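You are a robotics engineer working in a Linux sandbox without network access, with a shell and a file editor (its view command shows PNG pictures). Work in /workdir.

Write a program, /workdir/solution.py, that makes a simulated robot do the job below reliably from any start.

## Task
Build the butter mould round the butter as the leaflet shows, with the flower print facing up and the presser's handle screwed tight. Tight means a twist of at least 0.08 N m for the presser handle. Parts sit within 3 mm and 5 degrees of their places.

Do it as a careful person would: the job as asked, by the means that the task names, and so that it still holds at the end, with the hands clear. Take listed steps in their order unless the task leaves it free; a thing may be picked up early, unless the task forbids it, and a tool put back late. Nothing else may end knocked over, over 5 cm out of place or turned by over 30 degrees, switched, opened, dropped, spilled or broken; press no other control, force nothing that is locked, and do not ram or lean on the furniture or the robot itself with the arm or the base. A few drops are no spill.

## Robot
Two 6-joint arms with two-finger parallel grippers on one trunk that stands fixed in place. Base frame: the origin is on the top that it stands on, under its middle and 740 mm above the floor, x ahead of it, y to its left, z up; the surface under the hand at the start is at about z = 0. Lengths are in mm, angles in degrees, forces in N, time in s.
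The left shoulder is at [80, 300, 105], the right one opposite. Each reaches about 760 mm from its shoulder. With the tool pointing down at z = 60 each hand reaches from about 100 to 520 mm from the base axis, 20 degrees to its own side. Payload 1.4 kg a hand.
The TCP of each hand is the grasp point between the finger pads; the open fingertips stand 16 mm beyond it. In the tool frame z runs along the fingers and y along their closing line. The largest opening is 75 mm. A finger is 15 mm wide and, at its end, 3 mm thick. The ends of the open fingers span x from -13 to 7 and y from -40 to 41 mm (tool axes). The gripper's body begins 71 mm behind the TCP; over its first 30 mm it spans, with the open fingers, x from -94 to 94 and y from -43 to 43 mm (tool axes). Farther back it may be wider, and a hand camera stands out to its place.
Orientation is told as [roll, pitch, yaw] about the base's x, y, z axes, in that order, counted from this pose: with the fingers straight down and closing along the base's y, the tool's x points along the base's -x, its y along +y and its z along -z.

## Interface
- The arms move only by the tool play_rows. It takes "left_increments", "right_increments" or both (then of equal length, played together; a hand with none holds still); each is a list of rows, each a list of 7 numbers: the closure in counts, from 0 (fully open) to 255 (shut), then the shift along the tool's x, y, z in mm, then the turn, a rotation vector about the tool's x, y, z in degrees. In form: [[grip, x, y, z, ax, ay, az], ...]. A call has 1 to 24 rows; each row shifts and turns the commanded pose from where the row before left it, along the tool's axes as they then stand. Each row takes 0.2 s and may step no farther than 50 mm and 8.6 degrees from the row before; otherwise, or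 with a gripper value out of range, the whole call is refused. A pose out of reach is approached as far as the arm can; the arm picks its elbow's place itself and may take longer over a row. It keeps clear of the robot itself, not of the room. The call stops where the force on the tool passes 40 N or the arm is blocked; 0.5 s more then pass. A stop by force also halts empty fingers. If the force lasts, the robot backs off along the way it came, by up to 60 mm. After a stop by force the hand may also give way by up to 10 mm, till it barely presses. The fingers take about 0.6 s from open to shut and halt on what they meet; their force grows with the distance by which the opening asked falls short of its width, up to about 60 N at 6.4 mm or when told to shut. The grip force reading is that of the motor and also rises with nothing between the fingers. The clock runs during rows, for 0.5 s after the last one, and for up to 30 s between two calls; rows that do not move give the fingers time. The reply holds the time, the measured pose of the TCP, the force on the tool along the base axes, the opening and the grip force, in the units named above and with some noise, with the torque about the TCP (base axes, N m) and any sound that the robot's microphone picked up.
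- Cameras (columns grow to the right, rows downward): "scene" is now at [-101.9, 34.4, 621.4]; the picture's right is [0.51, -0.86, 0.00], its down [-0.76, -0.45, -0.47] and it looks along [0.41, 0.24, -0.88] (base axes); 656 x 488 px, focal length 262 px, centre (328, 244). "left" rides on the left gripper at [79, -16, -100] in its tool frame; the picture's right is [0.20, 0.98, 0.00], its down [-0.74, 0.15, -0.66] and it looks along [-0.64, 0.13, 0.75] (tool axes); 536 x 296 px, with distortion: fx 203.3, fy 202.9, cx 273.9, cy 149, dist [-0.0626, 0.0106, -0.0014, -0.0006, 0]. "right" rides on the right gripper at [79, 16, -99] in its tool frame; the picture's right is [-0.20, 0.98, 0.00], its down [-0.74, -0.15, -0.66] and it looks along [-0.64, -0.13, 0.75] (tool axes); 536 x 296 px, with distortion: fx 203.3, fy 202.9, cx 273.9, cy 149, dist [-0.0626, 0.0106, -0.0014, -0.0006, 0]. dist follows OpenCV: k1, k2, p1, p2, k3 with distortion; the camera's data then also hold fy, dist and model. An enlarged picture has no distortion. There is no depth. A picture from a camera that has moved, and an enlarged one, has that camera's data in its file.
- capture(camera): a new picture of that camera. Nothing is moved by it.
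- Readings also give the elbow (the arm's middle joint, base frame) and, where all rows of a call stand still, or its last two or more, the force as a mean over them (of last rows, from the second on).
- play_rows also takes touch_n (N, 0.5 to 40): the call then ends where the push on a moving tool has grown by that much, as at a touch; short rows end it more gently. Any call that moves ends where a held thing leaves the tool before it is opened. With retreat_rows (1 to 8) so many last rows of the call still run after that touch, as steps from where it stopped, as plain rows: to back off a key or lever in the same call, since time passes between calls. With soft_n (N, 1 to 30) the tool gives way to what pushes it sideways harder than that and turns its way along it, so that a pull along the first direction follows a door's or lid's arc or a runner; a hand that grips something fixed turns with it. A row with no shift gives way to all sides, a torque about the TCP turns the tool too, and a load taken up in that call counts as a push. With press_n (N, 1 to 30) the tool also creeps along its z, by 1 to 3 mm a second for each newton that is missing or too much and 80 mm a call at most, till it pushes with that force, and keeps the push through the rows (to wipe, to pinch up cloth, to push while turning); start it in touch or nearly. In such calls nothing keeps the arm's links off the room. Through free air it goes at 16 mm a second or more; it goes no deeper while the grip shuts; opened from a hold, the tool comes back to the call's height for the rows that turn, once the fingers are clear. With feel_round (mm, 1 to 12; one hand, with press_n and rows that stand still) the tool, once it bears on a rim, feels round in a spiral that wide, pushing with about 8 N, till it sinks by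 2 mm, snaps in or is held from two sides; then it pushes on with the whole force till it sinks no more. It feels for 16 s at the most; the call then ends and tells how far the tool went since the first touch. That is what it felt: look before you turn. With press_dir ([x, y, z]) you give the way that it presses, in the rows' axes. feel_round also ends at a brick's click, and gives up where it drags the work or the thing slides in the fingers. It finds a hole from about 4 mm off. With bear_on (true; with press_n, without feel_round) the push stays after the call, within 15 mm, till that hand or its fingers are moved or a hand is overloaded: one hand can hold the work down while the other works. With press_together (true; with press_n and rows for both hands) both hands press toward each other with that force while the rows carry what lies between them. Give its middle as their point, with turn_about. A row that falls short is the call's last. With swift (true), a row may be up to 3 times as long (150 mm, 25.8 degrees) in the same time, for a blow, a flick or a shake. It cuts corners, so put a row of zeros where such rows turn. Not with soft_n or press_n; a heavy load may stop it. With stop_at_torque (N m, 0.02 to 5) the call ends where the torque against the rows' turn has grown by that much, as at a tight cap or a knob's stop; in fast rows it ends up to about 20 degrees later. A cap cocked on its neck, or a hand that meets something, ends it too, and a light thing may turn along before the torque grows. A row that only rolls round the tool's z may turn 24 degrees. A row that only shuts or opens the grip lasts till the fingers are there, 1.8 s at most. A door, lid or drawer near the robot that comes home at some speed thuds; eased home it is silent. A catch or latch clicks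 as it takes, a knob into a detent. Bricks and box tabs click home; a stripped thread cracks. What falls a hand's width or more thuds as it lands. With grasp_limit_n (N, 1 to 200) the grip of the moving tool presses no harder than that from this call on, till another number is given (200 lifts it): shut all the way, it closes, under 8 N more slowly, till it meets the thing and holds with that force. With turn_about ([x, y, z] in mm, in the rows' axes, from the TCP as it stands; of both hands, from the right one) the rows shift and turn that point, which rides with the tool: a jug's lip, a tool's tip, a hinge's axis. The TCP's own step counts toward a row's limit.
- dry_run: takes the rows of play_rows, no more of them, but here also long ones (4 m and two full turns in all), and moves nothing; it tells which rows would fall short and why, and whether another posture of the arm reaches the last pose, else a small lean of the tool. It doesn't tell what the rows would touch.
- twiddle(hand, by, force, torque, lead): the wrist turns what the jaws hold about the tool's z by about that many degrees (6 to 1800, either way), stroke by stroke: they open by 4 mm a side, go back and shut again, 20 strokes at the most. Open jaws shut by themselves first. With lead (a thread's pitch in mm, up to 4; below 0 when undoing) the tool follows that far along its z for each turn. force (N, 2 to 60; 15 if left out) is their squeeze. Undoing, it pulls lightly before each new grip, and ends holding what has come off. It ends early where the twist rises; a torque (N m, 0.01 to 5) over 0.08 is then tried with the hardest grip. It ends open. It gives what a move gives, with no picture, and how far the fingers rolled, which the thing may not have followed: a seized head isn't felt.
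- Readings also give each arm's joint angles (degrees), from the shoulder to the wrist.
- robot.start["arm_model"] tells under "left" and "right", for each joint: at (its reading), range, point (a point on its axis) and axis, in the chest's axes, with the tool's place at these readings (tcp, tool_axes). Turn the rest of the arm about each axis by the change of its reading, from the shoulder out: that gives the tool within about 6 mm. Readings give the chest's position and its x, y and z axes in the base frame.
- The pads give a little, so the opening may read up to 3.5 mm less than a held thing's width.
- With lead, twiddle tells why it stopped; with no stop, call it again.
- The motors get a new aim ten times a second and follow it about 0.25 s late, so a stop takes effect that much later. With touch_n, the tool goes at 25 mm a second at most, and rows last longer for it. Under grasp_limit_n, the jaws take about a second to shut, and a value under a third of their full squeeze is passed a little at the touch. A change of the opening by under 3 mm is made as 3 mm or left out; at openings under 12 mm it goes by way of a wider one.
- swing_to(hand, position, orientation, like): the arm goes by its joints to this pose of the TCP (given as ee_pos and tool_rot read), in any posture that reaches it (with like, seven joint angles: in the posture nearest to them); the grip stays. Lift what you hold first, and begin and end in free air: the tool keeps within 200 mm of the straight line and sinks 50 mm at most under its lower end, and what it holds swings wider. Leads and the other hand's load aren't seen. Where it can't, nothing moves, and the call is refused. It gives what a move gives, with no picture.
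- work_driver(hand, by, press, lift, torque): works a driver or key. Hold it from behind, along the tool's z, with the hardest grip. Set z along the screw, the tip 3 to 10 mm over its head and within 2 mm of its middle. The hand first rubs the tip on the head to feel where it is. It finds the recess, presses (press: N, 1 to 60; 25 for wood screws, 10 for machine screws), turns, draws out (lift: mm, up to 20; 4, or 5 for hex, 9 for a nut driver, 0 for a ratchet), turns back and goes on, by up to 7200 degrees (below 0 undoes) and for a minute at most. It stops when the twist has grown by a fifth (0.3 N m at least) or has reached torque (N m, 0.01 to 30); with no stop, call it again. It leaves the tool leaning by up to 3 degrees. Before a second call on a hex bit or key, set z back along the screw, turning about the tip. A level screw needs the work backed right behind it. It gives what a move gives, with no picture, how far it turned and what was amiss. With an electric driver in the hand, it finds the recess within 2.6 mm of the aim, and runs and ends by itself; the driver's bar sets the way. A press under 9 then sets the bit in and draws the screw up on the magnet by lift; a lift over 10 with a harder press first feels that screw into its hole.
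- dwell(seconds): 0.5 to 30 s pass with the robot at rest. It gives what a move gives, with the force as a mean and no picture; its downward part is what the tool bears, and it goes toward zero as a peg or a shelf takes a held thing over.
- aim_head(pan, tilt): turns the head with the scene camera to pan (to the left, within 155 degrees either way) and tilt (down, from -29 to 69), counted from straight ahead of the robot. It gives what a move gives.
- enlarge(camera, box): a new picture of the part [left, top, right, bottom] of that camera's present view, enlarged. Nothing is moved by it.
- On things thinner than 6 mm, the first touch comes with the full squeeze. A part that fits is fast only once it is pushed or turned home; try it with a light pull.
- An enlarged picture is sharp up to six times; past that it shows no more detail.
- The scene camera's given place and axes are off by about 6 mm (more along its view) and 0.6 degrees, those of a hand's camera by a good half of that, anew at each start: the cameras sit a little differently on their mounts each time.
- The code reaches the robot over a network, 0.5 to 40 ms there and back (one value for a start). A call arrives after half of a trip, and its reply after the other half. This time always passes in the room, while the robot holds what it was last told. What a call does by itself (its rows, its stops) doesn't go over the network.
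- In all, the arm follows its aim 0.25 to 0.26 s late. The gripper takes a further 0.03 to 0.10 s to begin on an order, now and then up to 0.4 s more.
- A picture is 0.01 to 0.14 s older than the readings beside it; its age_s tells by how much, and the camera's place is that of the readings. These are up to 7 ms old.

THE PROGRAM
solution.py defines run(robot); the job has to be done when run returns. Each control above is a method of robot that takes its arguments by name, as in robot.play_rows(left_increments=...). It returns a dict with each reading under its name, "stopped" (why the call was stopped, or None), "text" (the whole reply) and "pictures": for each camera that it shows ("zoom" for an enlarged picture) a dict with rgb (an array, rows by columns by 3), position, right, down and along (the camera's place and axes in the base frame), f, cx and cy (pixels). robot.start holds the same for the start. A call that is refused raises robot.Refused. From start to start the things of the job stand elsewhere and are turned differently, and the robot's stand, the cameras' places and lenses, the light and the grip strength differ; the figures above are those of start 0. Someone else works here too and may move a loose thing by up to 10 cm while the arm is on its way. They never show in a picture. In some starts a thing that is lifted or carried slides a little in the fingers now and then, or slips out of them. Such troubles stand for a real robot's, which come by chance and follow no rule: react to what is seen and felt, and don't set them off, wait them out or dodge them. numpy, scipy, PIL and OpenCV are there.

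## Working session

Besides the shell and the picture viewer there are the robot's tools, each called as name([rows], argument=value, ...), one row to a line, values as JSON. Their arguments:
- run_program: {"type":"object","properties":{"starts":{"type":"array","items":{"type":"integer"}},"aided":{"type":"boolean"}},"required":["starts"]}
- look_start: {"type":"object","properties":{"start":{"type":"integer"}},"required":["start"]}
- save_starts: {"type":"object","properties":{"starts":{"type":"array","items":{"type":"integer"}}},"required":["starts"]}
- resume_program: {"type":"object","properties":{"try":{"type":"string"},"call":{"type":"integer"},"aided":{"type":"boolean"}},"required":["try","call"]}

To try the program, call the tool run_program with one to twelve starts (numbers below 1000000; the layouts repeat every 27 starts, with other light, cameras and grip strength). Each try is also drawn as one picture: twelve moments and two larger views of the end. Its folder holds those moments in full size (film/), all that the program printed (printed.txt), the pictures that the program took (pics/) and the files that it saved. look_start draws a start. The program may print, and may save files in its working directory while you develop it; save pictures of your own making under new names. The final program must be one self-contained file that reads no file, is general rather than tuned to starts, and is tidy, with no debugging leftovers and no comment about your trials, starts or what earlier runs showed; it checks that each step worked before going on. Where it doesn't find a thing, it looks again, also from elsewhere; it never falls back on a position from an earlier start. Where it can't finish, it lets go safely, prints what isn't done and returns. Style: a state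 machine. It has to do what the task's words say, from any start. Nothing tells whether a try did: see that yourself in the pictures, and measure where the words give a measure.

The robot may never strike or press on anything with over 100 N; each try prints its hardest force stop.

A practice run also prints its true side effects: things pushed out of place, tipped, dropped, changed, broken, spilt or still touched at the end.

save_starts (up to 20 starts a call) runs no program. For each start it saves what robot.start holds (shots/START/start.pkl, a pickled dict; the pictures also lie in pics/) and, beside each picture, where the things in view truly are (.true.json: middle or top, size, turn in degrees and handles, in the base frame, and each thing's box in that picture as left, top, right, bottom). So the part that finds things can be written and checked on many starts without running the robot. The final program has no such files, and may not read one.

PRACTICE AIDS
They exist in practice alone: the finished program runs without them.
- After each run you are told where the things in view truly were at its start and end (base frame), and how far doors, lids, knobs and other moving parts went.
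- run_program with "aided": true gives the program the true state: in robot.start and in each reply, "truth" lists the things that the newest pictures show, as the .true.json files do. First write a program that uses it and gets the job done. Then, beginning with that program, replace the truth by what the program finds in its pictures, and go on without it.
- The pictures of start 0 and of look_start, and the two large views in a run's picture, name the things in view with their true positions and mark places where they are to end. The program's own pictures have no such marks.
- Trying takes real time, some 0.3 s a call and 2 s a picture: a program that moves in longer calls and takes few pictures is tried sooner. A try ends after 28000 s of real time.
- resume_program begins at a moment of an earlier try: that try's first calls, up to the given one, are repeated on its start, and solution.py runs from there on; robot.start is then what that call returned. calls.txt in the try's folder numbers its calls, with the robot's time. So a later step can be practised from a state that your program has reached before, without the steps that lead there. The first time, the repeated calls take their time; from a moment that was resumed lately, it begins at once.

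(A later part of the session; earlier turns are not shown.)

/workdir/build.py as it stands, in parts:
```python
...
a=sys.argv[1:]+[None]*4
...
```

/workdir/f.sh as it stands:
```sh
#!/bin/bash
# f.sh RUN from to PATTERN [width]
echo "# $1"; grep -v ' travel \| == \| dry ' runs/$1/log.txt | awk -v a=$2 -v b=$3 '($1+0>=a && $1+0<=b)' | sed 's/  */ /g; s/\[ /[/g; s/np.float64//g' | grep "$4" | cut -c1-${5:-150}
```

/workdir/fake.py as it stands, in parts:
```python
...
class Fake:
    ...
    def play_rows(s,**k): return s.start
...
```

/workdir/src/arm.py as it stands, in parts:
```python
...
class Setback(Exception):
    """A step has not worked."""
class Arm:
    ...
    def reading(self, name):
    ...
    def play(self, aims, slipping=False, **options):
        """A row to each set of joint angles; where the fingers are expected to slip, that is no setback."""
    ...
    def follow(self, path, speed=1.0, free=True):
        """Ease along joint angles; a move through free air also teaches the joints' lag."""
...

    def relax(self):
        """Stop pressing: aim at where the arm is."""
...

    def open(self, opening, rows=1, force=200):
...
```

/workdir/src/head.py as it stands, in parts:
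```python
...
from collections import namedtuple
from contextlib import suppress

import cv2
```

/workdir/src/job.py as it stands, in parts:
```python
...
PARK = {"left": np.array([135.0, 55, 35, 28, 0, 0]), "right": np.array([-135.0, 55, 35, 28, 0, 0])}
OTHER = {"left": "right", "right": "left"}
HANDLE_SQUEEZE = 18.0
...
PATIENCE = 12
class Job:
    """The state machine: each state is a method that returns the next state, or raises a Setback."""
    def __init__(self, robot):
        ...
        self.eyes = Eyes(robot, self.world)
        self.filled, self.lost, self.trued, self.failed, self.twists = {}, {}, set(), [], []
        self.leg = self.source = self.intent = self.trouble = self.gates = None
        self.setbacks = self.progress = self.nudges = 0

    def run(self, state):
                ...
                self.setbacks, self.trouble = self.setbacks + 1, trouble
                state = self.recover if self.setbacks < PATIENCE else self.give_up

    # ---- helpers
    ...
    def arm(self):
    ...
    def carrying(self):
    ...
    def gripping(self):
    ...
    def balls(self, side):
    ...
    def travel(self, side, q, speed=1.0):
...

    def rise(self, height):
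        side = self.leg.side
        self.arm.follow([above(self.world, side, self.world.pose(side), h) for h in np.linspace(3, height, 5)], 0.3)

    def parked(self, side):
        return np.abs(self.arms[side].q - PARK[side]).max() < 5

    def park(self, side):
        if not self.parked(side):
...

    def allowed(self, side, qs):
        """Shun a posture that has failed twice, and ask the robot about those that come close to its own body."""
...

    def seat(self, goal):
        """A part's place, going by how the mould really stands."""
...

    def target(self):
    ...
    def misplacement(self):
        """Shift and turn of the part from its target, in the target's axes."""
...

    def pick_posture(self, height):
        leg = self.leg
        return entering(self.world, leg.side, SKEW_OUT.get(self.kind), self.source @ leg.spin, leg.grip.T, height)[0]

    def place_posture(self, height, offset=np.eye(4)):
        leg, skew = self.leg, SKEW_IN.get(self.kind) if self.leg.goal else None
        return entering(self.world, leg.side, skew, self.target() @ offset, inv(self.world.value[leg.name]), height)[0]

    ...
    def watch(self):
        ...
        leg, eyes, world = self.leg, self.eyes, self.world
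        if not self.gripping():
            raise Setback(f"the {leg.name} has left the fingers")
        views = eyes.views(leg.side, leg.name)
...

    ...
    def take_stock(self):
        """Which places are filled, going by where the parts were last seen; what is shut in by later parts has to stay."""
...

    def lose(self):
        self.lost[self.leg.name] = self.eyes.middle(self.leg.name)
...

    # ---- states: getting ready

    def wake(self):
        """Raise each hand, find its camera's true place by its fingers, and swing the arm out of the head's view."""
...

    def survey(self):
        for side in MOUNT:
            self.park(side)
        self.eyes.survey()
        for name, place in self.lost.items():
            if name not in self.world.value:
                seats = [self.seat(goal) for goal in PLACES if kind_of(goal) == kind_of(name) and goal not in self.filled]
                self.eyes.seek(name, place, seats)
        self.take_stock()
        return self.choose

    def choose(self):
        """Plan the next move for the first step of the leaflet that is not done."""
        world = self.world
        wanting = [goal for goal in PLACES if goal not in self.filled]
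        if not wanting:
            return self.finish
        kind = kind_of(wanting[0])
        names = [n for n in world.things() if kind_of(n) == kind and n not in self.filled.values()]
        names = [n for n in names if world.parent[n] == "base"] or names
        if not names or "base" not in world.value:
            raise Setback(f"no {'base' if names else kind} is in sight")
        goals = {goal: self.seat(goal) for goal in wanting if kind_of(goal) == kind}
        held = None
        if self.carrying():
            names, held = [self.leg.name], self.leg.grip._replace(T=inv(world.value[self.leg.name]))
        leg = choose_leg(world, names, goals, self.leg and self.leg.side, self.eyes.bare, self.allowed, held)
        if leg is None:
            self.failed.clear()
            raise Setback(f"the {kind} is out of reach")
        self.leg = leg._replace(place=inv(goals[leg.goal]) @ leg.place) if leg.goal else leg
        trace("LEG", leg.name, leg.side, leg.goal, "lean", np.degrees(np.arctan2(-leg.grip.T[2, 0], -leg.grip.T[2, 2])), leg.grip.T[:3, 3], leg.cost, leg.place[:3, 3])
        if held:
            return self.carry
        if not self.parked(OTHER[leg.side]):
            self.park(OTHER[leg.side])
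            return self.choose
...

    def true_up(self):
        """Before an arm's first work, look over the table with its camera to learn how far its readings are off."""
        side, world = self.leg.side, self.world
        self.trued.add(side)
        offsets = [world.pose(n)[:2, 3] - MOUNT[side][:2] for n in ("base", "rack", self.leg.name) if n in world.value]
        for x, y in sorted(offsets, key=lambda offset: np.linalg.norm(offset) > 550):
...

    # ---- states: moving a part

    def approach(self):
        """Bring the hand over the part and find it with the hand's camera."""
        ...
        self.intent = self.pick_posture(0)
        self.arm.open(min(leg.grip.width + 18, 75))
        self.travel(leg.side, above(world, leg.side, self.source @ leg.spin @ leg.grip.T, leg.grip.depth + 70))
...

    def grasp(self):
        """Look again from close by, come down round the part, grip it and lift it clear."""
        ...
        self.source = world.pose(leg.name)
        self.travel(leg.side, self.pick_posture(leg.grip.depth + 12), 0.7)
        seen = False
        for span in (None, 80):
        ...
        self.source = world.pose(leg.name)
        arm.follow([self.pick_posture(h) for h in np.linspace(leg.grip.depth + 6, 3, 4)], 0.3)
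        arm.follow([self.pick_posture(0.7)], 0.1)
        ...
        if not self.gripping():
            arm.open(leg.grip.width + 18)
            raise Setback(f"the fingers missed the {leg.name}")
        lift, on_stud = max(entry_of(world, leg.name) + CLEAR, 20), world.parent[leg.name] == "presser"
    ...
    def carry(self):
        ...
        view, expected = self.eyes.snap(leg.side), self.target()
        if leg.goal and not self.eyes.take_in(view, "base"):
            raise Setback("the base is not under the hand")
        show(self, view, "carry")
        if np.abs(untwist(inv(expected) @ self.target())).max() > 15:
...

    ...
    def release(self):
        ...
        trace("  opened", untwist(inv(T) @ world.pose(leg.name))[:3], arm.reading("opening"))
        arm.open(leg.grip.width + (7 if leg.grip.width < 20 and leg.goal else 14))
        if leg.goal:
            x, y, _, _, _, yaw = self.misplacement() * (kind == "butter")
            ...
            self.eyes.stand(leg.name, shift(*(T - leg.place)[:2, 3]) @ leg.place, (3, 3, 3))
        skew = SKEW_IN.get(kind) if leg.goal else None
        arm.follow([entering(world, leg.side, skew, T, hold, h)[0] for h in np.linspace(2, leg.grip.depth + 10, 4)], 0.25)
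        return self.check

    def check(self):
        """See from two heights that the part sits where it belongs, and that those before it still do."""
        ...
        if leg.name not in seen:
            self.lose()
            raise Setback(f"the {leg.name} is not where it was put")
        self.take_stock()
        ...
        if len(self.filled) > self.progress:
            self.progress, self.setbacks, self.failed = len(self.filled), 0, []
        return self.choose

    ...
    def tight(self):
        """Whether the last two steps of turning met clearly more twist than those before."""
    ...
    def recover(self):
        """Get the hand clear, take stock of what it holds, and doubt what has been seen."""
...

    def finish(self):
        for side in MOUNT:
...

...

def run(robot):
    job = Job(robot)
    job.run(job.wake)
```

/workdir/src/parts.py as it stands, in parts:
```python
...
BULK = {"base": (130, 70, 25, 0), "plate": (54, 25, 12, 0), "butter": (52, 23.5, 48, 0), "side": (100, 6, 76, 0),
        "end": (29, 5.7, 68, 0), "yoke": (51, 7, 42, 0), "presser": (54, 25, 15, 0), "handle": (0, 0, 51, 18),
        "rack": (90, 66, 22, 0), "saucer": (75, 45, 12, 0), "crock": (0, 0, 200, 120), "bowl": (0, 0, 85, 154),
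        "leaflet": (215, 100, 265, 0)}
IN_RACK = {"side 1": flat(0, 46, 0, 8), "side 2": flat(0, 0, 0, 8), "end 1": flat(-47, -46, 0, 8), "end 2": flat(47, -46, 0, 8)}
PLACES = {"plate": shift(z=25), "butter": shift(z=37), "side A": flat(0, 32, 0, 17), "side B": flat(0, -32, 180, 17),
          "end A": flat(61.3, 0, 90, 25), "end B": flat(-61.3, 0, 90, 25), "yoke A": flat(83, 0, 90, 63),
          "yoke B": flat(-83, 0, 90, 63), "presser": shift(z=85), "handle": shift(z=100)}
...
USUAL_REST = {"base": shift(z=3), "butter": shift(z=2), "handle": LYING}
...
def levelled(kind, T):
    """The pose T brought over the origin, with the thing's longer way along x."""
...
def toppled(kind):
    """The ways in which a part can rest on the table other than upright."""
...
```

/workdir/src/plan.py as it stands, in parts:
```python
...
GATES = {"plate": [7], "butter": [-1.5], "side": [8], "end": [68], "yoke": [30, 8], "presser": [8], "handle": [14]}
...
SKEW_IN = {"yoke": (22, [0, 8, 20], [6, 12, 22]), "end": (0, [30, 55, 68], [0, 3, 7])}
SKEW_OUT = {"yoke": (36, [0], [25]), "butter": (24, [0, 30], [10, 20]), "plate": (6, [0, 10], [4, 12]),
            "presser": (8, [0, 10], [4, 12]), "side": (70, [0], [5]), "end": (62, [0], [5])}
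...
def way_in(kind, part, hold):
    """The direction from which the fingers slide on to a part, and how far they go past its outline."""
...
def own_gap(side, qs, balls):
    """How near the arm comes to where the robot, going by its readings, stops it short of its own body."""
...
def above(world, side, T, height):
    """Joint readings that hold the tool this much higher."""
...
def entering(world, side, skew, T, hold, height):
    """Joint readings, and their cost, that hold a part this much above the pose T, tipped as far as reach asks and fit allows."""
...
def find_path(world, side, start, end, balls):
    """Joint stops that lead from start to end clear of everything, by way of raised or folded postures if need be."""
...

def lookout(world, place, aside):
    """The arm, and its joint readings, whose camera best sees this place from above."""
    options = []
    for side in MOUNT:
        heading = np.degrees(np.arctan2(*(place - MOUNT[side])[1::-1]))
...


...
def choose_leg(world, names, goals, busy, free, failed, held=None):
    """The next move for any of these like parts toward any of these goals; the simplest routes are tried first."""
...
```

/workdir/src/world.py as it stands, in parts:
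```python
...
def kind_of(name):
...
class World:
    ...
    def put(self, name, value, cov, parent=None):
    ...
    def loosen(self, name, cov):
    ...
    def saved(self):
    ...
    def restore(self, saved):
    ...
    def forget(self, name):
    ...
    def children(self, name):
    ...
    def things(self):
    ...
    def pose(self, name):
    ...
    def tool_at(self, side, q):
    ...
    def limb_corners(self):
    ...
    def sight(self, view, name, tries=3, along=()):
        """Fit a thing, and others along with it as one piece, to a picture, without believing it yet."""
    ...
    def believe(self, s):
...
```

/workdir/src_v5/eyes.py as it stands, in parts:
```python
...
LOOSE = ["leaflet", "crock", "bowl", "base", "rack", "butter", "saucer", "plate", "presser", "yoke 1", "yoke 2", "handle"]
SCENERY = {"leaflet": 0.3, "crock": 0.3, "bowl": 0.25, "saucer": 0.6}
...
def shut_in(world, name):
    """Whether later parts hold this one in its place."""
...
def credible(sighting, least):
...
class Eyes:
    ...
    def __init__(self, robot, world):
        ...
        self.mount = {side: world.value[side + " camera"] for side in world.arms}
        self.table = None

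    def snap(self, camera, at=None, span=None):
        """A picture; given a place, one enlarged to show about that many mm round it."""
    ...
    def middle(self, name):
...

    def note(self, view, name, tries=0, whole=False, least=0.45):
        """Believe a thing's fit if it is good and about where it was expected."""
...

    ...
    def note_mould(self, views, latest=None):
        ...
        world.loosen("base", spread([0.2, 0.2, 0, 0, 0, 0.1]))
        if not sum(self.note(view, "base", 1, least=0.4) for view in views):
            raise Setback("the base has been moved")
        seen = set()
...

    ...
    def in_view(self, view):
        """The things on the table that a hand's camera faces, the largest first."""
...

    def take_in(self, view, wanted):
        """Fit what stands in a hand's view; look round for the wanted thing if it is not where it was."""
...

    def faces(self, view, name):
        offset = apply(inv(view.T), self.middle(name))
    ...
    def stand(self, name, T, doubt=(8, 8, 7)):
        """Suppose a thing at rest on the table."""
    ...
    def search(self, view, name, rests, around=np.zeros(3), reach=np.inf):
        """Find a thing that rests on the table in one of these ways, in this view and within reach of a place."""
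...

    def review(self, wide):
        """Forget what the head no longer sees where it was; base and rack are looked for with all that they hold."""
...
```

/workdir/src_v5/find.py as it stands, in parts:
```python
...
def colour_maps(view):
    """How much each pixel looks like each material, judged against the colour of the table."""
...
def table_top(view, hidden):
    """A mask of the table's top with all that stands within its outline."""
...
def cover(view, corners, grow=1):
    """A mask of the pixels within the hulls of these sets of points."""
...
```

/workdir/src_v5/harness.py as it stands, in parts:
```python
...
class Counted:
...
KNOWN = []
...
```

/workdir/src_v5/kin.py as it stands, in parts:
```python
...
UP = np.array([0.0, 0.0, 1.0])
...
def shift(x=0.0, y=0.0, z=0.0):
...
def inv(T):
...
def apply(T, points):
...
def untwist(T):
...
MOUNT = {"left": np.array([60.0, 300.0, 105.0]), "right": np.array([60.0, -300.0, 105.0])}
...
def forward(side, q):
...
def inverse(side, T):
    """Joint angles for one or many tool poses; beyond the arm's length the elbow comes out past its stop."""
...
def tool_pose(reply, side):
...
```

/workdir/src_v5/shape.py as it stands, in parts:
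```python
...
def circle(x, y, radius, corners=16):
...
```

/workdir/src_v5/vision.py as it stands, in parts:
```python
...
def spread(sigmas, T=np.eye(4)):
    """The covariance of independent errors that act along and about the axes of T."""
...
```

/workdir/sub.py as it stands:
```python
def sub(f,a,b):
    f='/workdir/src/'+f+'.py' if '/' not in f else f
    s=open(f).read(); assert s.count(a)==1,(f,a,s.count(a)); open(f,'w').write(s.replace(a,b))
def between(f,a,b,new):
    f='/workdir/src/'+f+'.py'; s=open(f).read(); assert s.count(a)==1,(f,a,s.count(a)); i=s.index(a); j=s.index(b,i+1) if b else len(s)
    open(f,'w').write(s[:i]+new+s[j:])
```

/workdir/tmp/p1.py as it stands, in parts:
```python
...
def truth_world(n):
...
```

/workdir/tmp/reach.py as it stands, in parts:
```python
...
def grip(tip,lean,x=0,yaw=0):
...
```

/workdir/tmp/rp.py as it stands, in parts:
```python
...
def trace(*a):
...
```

```bash
cd /workdir && python3 - <<'E'
from sub import *
between('job','    def allowed(self','    def seat(self','')
sub('job','self.filled, self.lost, self.trued, self.failed, self.twists = {}, {}, set(), [], []','self.filled, self.trued, self.failed, self.twists = {}, set(), [], []')
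sub('job','self.setbacks = self.progress = self.nudges = 0','self.setbacks = self.moves = self.progress = self.nudges = 0')
sub('job','''                state = self.recover if self.setbacks < PATIENCE else self.give_up
''','''                state = self.recover if self.setbacks < PATIENCE else self.give_up
''')
between('job','    def rise(self','    def parked','''    def rise(self, height):
        """Lift the hand, a little aside where the robot's body is in the way."""
        world, side = self.world, self.leg.side
        paths = [np.array([above(world, side, shift(*h * aside) @ world.pose(side), h) for h in np.linspace(3, height, 5)])
                 for aside in np.r_[[[0, 0]], circle(0, 0, 0.25, 8), circle(0, 0, 0.5, 8)]]
        self.arm.follow(max(paths, key=lambda qs: min(own_gap(side, qs[1:], self.balls(side)).min(), 8)), 0.3)

''')
between('job','    def pick_posture','    def place_posture','''    def pick_posture(self, height):
        """The posture that is this far back from the grip, along the fingers' way in."""
        leg, part = self.leg, self.source @ self.leg.spin
        way, skew = way_in(self.kind, part, leg.grip.T)[0], SKEW_OUT.get(self.kind) if np.isfinite(leg.grip.drop) else None
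        return entering(self.world, leg.side, skew, shift(*height * (way - UP)) @ part, leg.grip.T, height)[0]

''')
between('job','    def lose(self','    # ---- states: getting ready','')
between('job','    def survey(self','    def true_up','''    def survey(self):
        for side in MOUNT:
            self.park(side)
        self.eyes.survey()
        self.take_stock()
        return self.choose

    def choose(self):
        """Plan the next move for the first step of the leaflet that is not done."""
        world = self.world
        wanting = [goal for goal in PLACES if goal not in self.filled]
        if not wanting:
            return self.finish
        kind = kind_of(wanting[0])
        names = [n for n in world.things() if kind_of(n) == kind and n not in self.filled.values()]
        names, held = [n for n in names if world.parent[n] == "base"] or names, None
        if self.carrying():
            names, held = [self.leg.name], self.leg.grip._replace(T=inv(world.value[self.leg.name]))
        elif self.eyes.missing():
            return self.rummage
        if not names or "base" not in world.value:
            return self.scout
        goals = {goal: self.seat(goal) for goal in wanting if kind_of(goal) == kind}
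        leg = choose_leg(world, names, goals, self.leg and self.leg.side, self.eyes.bare, self.failed, held)
        self.moves += 1
        if leg is None or self.moves > 3 * PATIENCE:
            raise Setback(f"the hands cannot bring the {kind} to its place")
        self.leg = leg._replace(place=inv(goals[leg.goal]) @ leg.place) if leg.goal else leg
        trace("LEG", leg.name, leg.side, leg.goal, "lean", np.degrees(np.arctan2(-leg.grip.T[2, 0], -leg.grip.T[2, 2])), leg.grip.T[:3, 3], leg.cost, leg.place[:3, 3], leg.grip.width)
        if held:
            return self.carry
        if not self.parked(OTHER[leg.side]):
            self.park(OTHER[leg.side])
        return self.approach if leg.side in self.trued else self.true_up

''')
between('job','    def true_up','    # ---- states: moving a part','''    def true_up(self):
        self.gauge(self.leg.side, self.eyes.middle(self.leg.name))
        return self.choose

''')
sub('job','    def seat(self, goal):','''    def gauge(self, side, place):
        """Before an arm's first work, look over the table with its camera to learn how far its readings are off."""
        world, eyes = self.world, self.eyes
        offsets = np.array([*(eyes.middle(n) for n in ("base", "rack") if n in world.value), place]) - MOUNT[side]
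        for x, y, _ in sorted(offsets, key=lambda offset: np.linalg.norm(offset) > 555) if side not in self.trued else []:
            self.travel(side, np.r_[np.clip(np.degrees(np.arctan2(y, x)), -60, 60), OVERLOOK])
            view = eyes.snap(side)
            good = eyes.true_up(view)
            show(self, view, "true up")
            if good:
                break
        self.trued.add(side)

    def seat(self, goal):''')
sub('job','OTHER = {','OVERLOOK = [-15, 105, 80, 0, 0]\nOTHER = {')
between('job','        self.arm.open(min(leg.grip.width + 18, 75))','    def grasp','''        way, sunk = way_in(self.kind, self.source @ leg.spin, leg.grip.T)
        self.arm.open(leg.grip.width + leg.grip.slack)
        self.travel(leg.side, above(world, leg.side, shift(*sunk * way) @ self.source @ leg.spin @ leg.grip.T, 70))
        view = self.eyes.snap(leg.side)
        found = self.eyes.take_in(view, leg.name)
        show(self, view, "approach")
        if not found:
            self.eyes.lose(leg.name, self.setbacks > 0)
            raise Setback(f"the {leg.name} is gone")
        moved = untwist(inv(self.source) @ world.pose(leg.name))
        if np.abs(moved).max() > 15:
            raise Setback(f"the {leg.name} has been moved")
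        return self.grasp

''')
sub('job','''        self.travel(leg.side, self.pick_posture(leg.grip.depth + 12), 0.7)
''','''        sunk = way_in(kind, self.source @ leg.spin, leg.grip.T)[1]
        self.travel(leg.side, self.pick_posture(sunk + 12), 0.7)
''')
sub('job','np.linspace(leg.grip.depth + 6, 3, 4)','np.linspace(sunk + 6, 3, 4)')
sub('job','            arm.open(leg.grip.width + 18)\n','            arm.open(leg.grip.width + leg.grip.slack)\n')
sub('job','''        if leg.goal and not self.eyes.take_in(view, "base"):
            raise Setback("the base is not under the hand")
''','''        if leg.goal and not (self.eyes.take_in(view, "base") or self.eyes.take_in(self.eyes.close_up("base"), "base")):
            raise Setback("the base is not under the hand")
''')
sub('job','''        arm.open(leg.grip.width + (7 if leg.grip.width < 20 and leg.goal else 14))
''','''        arm.open(leg.grip.width + (7 if leg.grip.width < 20 and leg.goal else min(leg.grip.slack, 14)))
''')
between('job','        skew = SKEW_IN.get(kind) if leg.goal else None\n        arm.follow([entering','    def check','''        skew, (way, sunk) = SKEW_IN.get(kind) if leg.goal else None, way_in(kind, T, hold)
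        arm.follow([entering(world, leg.side, skew, shift(*h * (way - UP) * (not leg.goal)) @ T, hold, h)[0]
                    for h in np.linspace(2, sunk + 10, 4)], 0.25)
        return self.check

''')
sub('job','''            self.lose()
            raise Setback(f"the {leg.name} is not where it was put")''','''            eyes.lose(leg.name)
            raise Setback(f"the {leg.name} is not where it was put")''')
sub('job','self.progress, self.setbacks, self.failed = len(self.filled), 0, []','self.progress, self.setbacks, self.moves, self.failed = len(self.filled), 0, 0, []')
sub('job','''            self.lose()
            raise Setback("the handle has come off''','''            eyes.lose("handle")
            raise Setback("the handle has come off''')
sub('job','''not self.gripping():
            self.lose()''','''not self.gripping():
            self.eyes.lose(leg.name)''')
between('job','    def finish(self','\ndef run(robot)','''    def rummage(self):
        """Find a part that has fallen, however it lies: with the head and, from three sides, with a hand."""
        world, eyes, name = self.world, self.eyes, self.eyes.missing()[0]
        place, reach = eyes.lost[name]
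        for side in MOUNT:
            self.park(side)
        head = eyes.snap("scene", place, 2 * reach + 2 * BULK[kind_of(name)][0])
        seats = eyes.seats(name)
        for hunch in [place, *(T[:3, 3] for T in Rummage(world, name, [head], place, reach).poses(seats, 2))]:
            views, side = [head], lookout(world, MOUNT, hunch, 0)[0]
            self.park(OTHER[side])
            self.gauge(side, hunch)
            for aside in (-70, 70):
                self.travel(*lookout(world, [side], hunch, aside))
                views.append(eyes.anchored(side))
            if eyes.rummage(views, name, hunch, seats):
                self.take_stock()
                return self.choose
        eyes.widen(name)
        raise Setback(f"the {name} is not to be found")

    def scout(self):
        """Look for what is missing from elsewhere: with each hand, and with the head turned and the arms out of its way."""
        world, eyes = self.world, self.eyes
        known = len(world.value)
        for side in MOUNT:
            self.park(OTHER[side])
            for heading in np.sign(MOUNT[side][1]) * np.array([110, 60, 10, -40]):
                self.travel(side, np.r_[heading, OVERLOOK])
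                for view in (eyes.snap("scene"), eyes.anchored(side)):
                    eyes.discover(view, self.setbacks > 0)
                if len(world.value) > known:
                    return self.survey
        raise Setback("a part is nowhere in sight")

    def finish(self):
        for side in MOUNT:
            self.park(side)
        print("The mould is built and its handle is tight.")

    def give_up(self):
        """Put back what is held, take the hands away and tell what is not done."""
        print(f"Not done: {', '.join(goal for goal in PLACES if goal not in self.filled) or 'parking'} ({self.trouble}).")
        steps = []
        if self.carrying() and self.gripping():
            if np.abs(self.misplacement()[:3]).max() > 15:
                self.leg = self.leg._replace(goal=None, place=self.source)
                steps += [self.carry, self.set_down]
            steps += [self.arm.touch_down, self.release]
        for step in steps + [partial(self.park, side) for side in MOUNT]:
            with suppress(Setback, self.robot.Refused):
                step()

''')
sub('head','from contextlib import suppress\n','from contextlib import suppress\nfrom functools import partial\n')
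sub('arm','    def relax(self):','''    def touch_down(self):
        """Go straight down till what is held meets something."""
        T = forward(self.side, self.aim)
        self.play([inverse(self.side, shift(z=-drop) @ T) for drop in np.arange(2, max(T[2, 3], 3), 10)], touch_n=6)

    def relax(self):''')
E
grep -n "def rummage" -A3 src/job.py | head -3; ./f.sh 033_start85 262 290 'TRUTH\|SETB\|SEEK\|STOP' 200; ./f.sh 033_start50 195 220 'TRUTH\|SETB\|SEEK\|STOP' 200; sed -n 268,286p runs/033_start85/calls.txt | cut -c1-100
```

```text
487:    def rummage(self):
488-        """Find a part that has fallen, however it lies: with the head and, from three sides, with a hand."""
489-        world, eyes, name = self.world, self.eyes, self.eyes.missing()[0]
# 033_start85
 268 295 TRUTH end(303,149,42 y15 t2)
 269 296 TRUTH end(303,148,61 y15 t1)
 270 298 STOPPED play_rows stopped in row 5 (right hand): the held thing left the tool; the commanded pose is now the measured one
 270 298 TRUTH end(289,175,28 y-161 t90)
 270 298 SETBACK the right arm stopped: stopped in row 5 (right hand): the held thing left the tool; the commanded pose is now the measured one
 283 313 SEEK end 2 [303.45 160.96 174.55]
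# 033_start50
 200 190 TRUTH side(453,466,46 y-110 t0)
 201 192 TRUTH side(449,465,61 y-110 t1) end(350,455,42 y-20 t0) end(382,543,42 y-20 t0) board rack(409,483,11 y-110 t0)
 202 193 STOPPED play_rows stopped in row 6 (left hand): the held thing left the tool; the commanded pose is now the measured one
 202 193 TRUTH side(435,441,46 y-111 t12) end(350,454,42 y-20 t0) end(382,543,42 y-21 t0) board rack(409,483,11 y-111 t0)
 202 193 SETBACK the left arm stopped: stopped in row 6 (left hand): the held thing left the tool; the commanded pose is now the measured one
 215 203 SEEK side 1 [458.9 461.23 195.23]
 216 203 SETBACK no side is in sight
268 295.1 s play_rows
269 296.4 s play_rows
270 298.4 s play_rows
271 300.4 s play_rows
272 305.8 s play_rows
273 311.2 s play_rows
274 313.0 s play_rows
275 313.0 s capture
276 313.1 s enlarge
277 313.2 s enlarge
278 313.4 s enlarge
279 313.6 s enlarge
280 313.7 s enlarge
281 313.9 s enlarge
282 314.0 s enlarge
283 314.1 s enlarge
284 314.2 s enlarge
285 314.7 s dry_run
286 314.7 s dry_run
```

```bash
cd /workdir && python3 - <<'E'
from sub import *
sub('eyes','        self.table = None\n','        self.table, self.lost, self.fallen = None, {}, set()\n')
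sub('eyes','    def note(self, view, name, tries=0','''    def close_up(self, name):
        return self.snap("scene", self.middle(name), 2.2 * BULK[kind_of(name)][0] + 90)

    def note(self, view, name, tries=0''')
sub('eyes','''        if not sum(self.note(view, "base", 1, least=0.4) for view in views):
''','''        if not any(sum(self.note(view, "base", 1, whole, 0.4) for view in views) for whole in (False, True)):
''')
between('eyes','    def take_in(self','    def faces(self','''    def anchor(self, view, leaving=None):
        """Learn where a hand's camera is from the known things that it shows."""
        for name in self.in_view(view):
            if name != leaving:
                self.note(view, name, 3, True)
        view.T = self.world.pose(view.camera)
        return view

    def take_in(self, view, wanted):
        """Fit what stands in a view; look round for the wanted thing if it is not where it was."""
        world = self.world
        wanted = world.parent[wanted] or wanted
        self.anchor(view, wanted)
        if self.note(view, wanted, 3, True) or world.children(wanted) and self.note(view, wanted, 3):
            return True
        if world.parent[wanted] or world.sight(view, wanted, 0).amount < 12:
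            return False
        before, T = world.saved(), world.pose(wanted)
        self.stand(wanted, T, (14, 14, 8))
        if self.note(view, wanted, 4, True, 0.55) or self.search(view, wanted, [levelled(kind_of(wanted), T)], T[:3, 3], 150):
            return True
        world.restore(before)
        return False

''')
between('eyes','    def review(self',None,'''    def lose(self, name, fallen=True):
        """Forget a thing's pose; a part is then looked for round where it was, lying any way if it may have fallen."""
        if kind_of(name) in GATES:
            self.lost[name] = self.middle(name) * [1, 1, 0] + 20 * UP, 120
            self.fallen |= {name} if fallen else set()
        self.world.forget(name)

    def missing(self):
        return [name for name in self.lost if name not in self.world.value]

    def widen(self, name):
        """Look farther afield next time, and in the end all over the table."""
        place, reach = self.lost.pop(name)
        self.fallen.discard(name)
        if reach < 400:
            self.lost[name] = place, 2 * reach

    def review(self, wide):
        """Lose what the head no longer sees where it was; base and rack are looked for with all that they hold."""
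        world = self.world
        for name in sorted(world.things(), key=lambda n: world.parent[n] is not None):
            if name not in world.value or name in SCENERY or world.parent[name] in ("base", "presser") and shut_in(world, name):
                continue
            if world.parent[name] != "base":
                world.loosen(name, spread([1, 1, 0, 0, 0, 0], inv(world.pose(name))))
            s = world.sight(self.close_up(name), name, 2)
            trace("review", name, s.support, int(s.amount), s.surprise, s.move)
            if credible(s, 0.4):
                world.believe(s)
            elif world.children(name):
                self.search(wide, name, [USUAL_REST.get(name, np.eye(4))])
            elif s.amount > 15 and (world.parent[name] != "base" or s.support < 0.25):
                self.lose(name, world.parent[name] is not None)

    def discover(self, view, any_way=False):
        """Search a view for all that is not known yet."""
        world = self.world
        for name in LOOSE + list(IN_RACK) * any_way:
            kind = kind_of(name)
            if name in world.value or name in self.fallen or kind in SCENERY and view is not self.table:
                continue
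            if name == "rack":
                for board in sorted(IN_RACK.keys() - world.value.keys()):
                    world.put(board, IN_RACK[board], spread([2, 0.6, 0.2, 1, 0.1, 0.3]), "rack")
            if not self.search(view, name, [USUAL_REST.get(kind, np.eye(4))] + (toppled(kind) if any_way and kind in GATES else [])):
                world.forget(name)

    def survey(self):
        """Look over the table with the head: is all still where it was, and where is what is not known yet?"""
        view = self.snap("scene")
        view.maps = colour_maps(view)
        if self.table is None:
            view.maps["top"] = table_top(view, cover(view, self.world.limb_corners()))
            self.table = view
        self.review(view)
        self.discover(view)
''')
sub('job','views.append(eyes.anchored(side))','views.append(eyes.anchor(eyes.snap(side)))')
sub('job','(eyes.snap("scene"), eyes.anchored(side))','(eyes.snap("scene"), eyes.anchor(eyes.snap(side)))')
E
cat > tmp/drop.py <<'E'
import copy
def frozen(job, view):
    view.slopes = {}; view.T = job.world.pose(view.camera)
    v = copy.copy(view); v.colour = None
    w = job.world
    return dict(view=v.__dict__, saved=w.saved(), slot=dict(w.slot), q={s: a.q.copy() for s, a in job.arms.items()}, opening={s: a.reading("opening") for s, a in job.arms.items()})
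def let_slip(job, rng):
    leg, world, arm = job.leg, job.world, job.arm
    tool = job.target() @ inv(world.value[leg.name])
    path = find_path(world, leg.side, arm.q, above(world, leg.side, tool, (GATES[job.kind][0] if leg.goal else 0) + 35), job.balls(leg.side))
    stops = [arm.q, *path]
    qs = np.concatenate([between(a, b, 1.0)[1:] for a, b in zip(stops, stops[1:])])
    d = np.r_[0, np.cumsum(np.linalg.norm(np.diff(forward(leg.side, qs)[:, :3, 3], axis=0), axis=1))]
    far = min(rng.uniform(60, 190), d[-1])
    aims = np.array([qs[np.searchsorted(d, x - 1e-6)] for x in np.linspace(10, far, int(far / 25) + 2)])
    rows = arm.rows(aims, 49, 8.5)
    for r in rows[-2:]: r[0] = 0
    arm.reply = job.robot.play_rows(**{leg.side + "_increments": rows}); arm.aim, arm.grip = aims[-1], 0
    arm.q = inverse(leg.side, tool_pose(arm.reply, leg.side))
def run(robot):
    global ROBOT
    ROBOT = Counted(robot); t0 = time.time()
    job = Job(ROBOT); world, eyes = job.world, job.eyes
    rng = np.random.default_rng(int(abs(robot.start["left_ee_pos"][0] * 1000)))
    job.wake(); job.survey(); out = []
    for kind in ["handle", "yoke", "plate", "butter", "presser", "yoke", rng.choice(["side", "end"])]:
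        try:
            names = [n for n in world.things() if kind_of(n) == kind]
            goals = {g: world.pose("base") @ PLACES[g] for g in PLACES if kind_of(g) == kind}
            for _ in range(2):
                leg = choose_leg(world, names, goals, None, eyes.bare, [])
                job.leg = leg._replace(place=inv(goals[leg.goal]) @ leg.place) if leg.goal else leg
                job.park(OTHER[leg.side])
                if leg.side in job.trued: break
                job.true_up()
            job.approach(); job.grasp(); let_slip(job, rng)
            name = leg.name; high = eyes.middle(name); eyes.lose(name); place = eyes.lost[name][0]
            if world.pose(leg.side)[2, 3] < 230: job.rise(50)
            job.park(leg.side)
            eyes.snap("scene")
            head = eyes.snap("scene", place, 240 + 2 * BULK[kind][0]); views = [frozen(job, head)]
            others = [eyes.middle(n) for n in world.things() if kind_of(n) == kind]
            cands = [t for t in KNOWN if t[0] == kind][-2 if others or kind == "yoke" else -1:]
            t = max(cands, key=lambda t: np.linalg.norm(others[0] - t[1:4])) if others else min(cands, key=lambda t: np.linalg.norm(place - t[1:4]))
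            trace("DROP", name, high, t)
            hunch = np.array(t[1:4]) + rng.normal(0, 15, 3) * [1, 1, 0]
            side = lookout(world, MOUNT, hunch, 0)[0]
            job.gauge(side, hunch)
            for aside in (-70, 70):
                job.travel(*lookout(world, [side], hunch, aside))
                views.append(frozen(job, eyes.anchor(eyes.snap(side))))
                views.append(frozen(job, eyes.snap(side, hunch, 2 * BULK[kind][0] + 130)))
            out.append(dict(name=name, place=place, high=high, truth=t, known=list(KNOWN), views=views, hunch=hunch))
            pickle.dump(out, open("drops.pkl", "wb"))
        except Exception:
            trace("SETBACK", kind, traceback.format_exc()[-300:].replace("\n", " "))
            try:
                if job.carrying(): job.arm.open(75); eyes.lose(job.leg.name)
                job.recover(); job.survey()
            except Exception: trace("SETBACK2", traceback.format_exc()[-300:].replace("\n", " "))
    trace("END real", time.time() - t0)
E
python3 - <<'E'
import sys; sys.path.insert(0,'/workdir')
from sub import *
sub('plan','def lookout(world, place, aside):\n    """The arm, and its joint readings, whose camera best sees this place from above."""\n    options = []\n    for side in MOUNT:','def lookout(world, sides, place, aside):\n    """The arm, and its joint readings, whose camera best sees this place from above."""\n    options = []\n    for side in sides:')
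E
python3 build.py dev - - tmp/drop.py; sed -i '1i import re' tmp/b1.py; cat > tmp/l1.py <<'E'
__name__='x'; exec(open('/workdir/tmp/p1.py').read().split('for n in')[0]) if 0 else None
E
head -30 tmp/p1.py
```

```text
2349 lines
exec(open('dev.py').read()); exec(load('find','arm','world','eyes','plan'))
KIND={'butter mould base':'base','flower print plate':'plate','chilled butter block':'butter','grooved side board':'side','end board':'end','clamping yoke':'yoke','presser plate':'presser','presser handle':'handle','milk setting bowl':'bowl','butter saucer':'saucer','leaflet':'leaflet','board rack':'rack','cream crock':'crock'}
def truth_world(n):
    class R: start=pickle.load(open(f'shots/{n}/start.pkl','rb'))
    arms={s:Arm(R,s) for s in MOUNT}; w=World(arms,R.start); seen=set(); c=0
    for f in glob.glob(f'shots/{n}/pics/*.true.json'):
        for x in json.load(open(f))['things']:
            k=KIND[x['name']]; key=(k,*x['centre'])
            if key in seen or k in('side','end'): continue
            seen.add(key); T=flat(*x['centre'][:2],x['yaw']+{'yoke':90,'handle':-90,'leaflet':180}.get(k,0))
            if k=='yoke': c+=1; k=f'yoke {c}'
            w.put(k,T@(LYING if k=='handle' else shift(z=x['foot_top_z'][0]+3*(k=='base'))),np.eye(6))
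    for b,T in IN_RACK.items(): w.put(b,T,np.eye(6),'rack')
    return w
free=lambda p:(p[:,0]>60).all() and (np.abs(p[:,1])<500).all()
if __name__=='__main__':
  for n in [int(a) for a in sys.argv[1:]] or range(27):
    w=truth_world(n); out=[]; t0=time.time(); busy=None; filled=set(); done=set()
    for kind in ('plate','butter','side','side','end','end','yoke','yoke','presser','handle'):
        names=[m for m in w.things() if kind_of(m)==kind and m not in done]
        goals={g:w.pose('base')@T for g,T in PLACES.items() if kind_of(g)==kind and g not in filled}
        if not names: out.append(kind[:2]+':?'); continue
        s=kind[:2]+':'
        for _ in range(4):
            leg=choose_leg(w,names,goals,busy,free,[])
            if leg is None: s+='NONE'; g=list(goals)[0]; w.put(names[0],PLACES[g],np.eye(6),'base'); filled.add(g); done.add(names[0]); break
            busy=leg.side; G=leg.grip.T; lean=np.degrees(np.arctan2(-G[2,0],-G[2,2]))
            s+=f"{leg.side[0]}{lean:.0f}"+('o' if kind not in('side','handle') and abs(G[0,3])>12 else '')+('e' if leg.grip.width==58 else 'c' if kind=='side' and leg.grip.depth<12 else '')
            og=own_gap(leg.side,w.joints_for(leg.side,w.pose(leg.name)@leg.spin@G),hand_balls(leg.side,leg.grip.width+18)); s+=f'[{og:.0f}]' if og<18 else ''
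            if leg.goal: s+=f'({leg.cost:.0f})' if leg.cost>3 else ''; w.put(leg.name,PLACES[leg.goal],np.eye(6),'base'); filled.add(leg.goal); done.add(leg.name); break
```

```bash
cd /workdir && wc -l src/*.py | tail -1; cat > tmp/l1.py <<'E'
__name__='x'; exec(open('/workdir/tmp/p1.py').read())
for n in (0,4,8,13,17,22):
    w=truth_world(n); out=[]
    for name in ('plate','rack','handle','butter'):
        if name not in w.value: continue
        p=w.pose(name)[:3,3]*[1,1,0]+20*UP; t0=time.time()
        side=lookout(w,MOUNT,p,0)[0]; s=''
        for a in (-70,70):
            _,q=lookout(w,[side],p,a); C=w.tool_at(side,q)@w.value[side+' camera']; c=apply(inv(C),p)
            s+='(%d,%d d%d)'%(203*c[0]/c[2],203*c[1]/c[2],np.linalg.norm(c))
        out.append('%d%s'%(np.linalg.norm((p-MOUNT[side])[:2]),s))
    print(n,*out,round(time.time()-t0,1))
E
python3 tmp/l1.py
```

```text
  2437 total
0 405(-60,-93 d280)(58,-61 d299) 225(-62,-72 d293)(48,-50 d302) 411(-39,-39 d310)(59,-58 d302) 432(-62,-55 d298)(42,-35 d306) 0.7
4 419(-60,-63 d289)(44,-43 d298) 291(-42,-58 d302)(26,-45 d307) 214(-48,-45 d286)(63,-67 d277) 464(-49,-54 d312)(64,-77 d303) 0.7
8 399(-40,-46 d303)(57,-65 d296) 411(-59,-58 d299)(40,-39 d307) 235(-48,-45 d308)(65,-67 d299) 251(-72,-63 d291)(53,-40 d301) 0.7
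13 210(-48,-46 d283)(62,-68 d274) 347(-49,-70 d298)(36,-53 d305) 251(-52,-39 d304)(71,-62 d294) 380(-37,-45 d308)(54,-63 d301) 0.7
17 390(-42,-51 d298)(56,-70 d291) 477(-64,-69 d310)(48,-46 d319) 342(-31,-44 d314)(48,-60 d308) 236(-65,-66 d299)(48,-44 d309) 0.7
22 287(-26,-48 d304)(42,-61 d299) 312(-44,-62 d303)(29,-47 d309) 240(-48,-42 d311)(67,-64 d302) 284(-26,-49 d303)(42,-63 d297) 0.7
```

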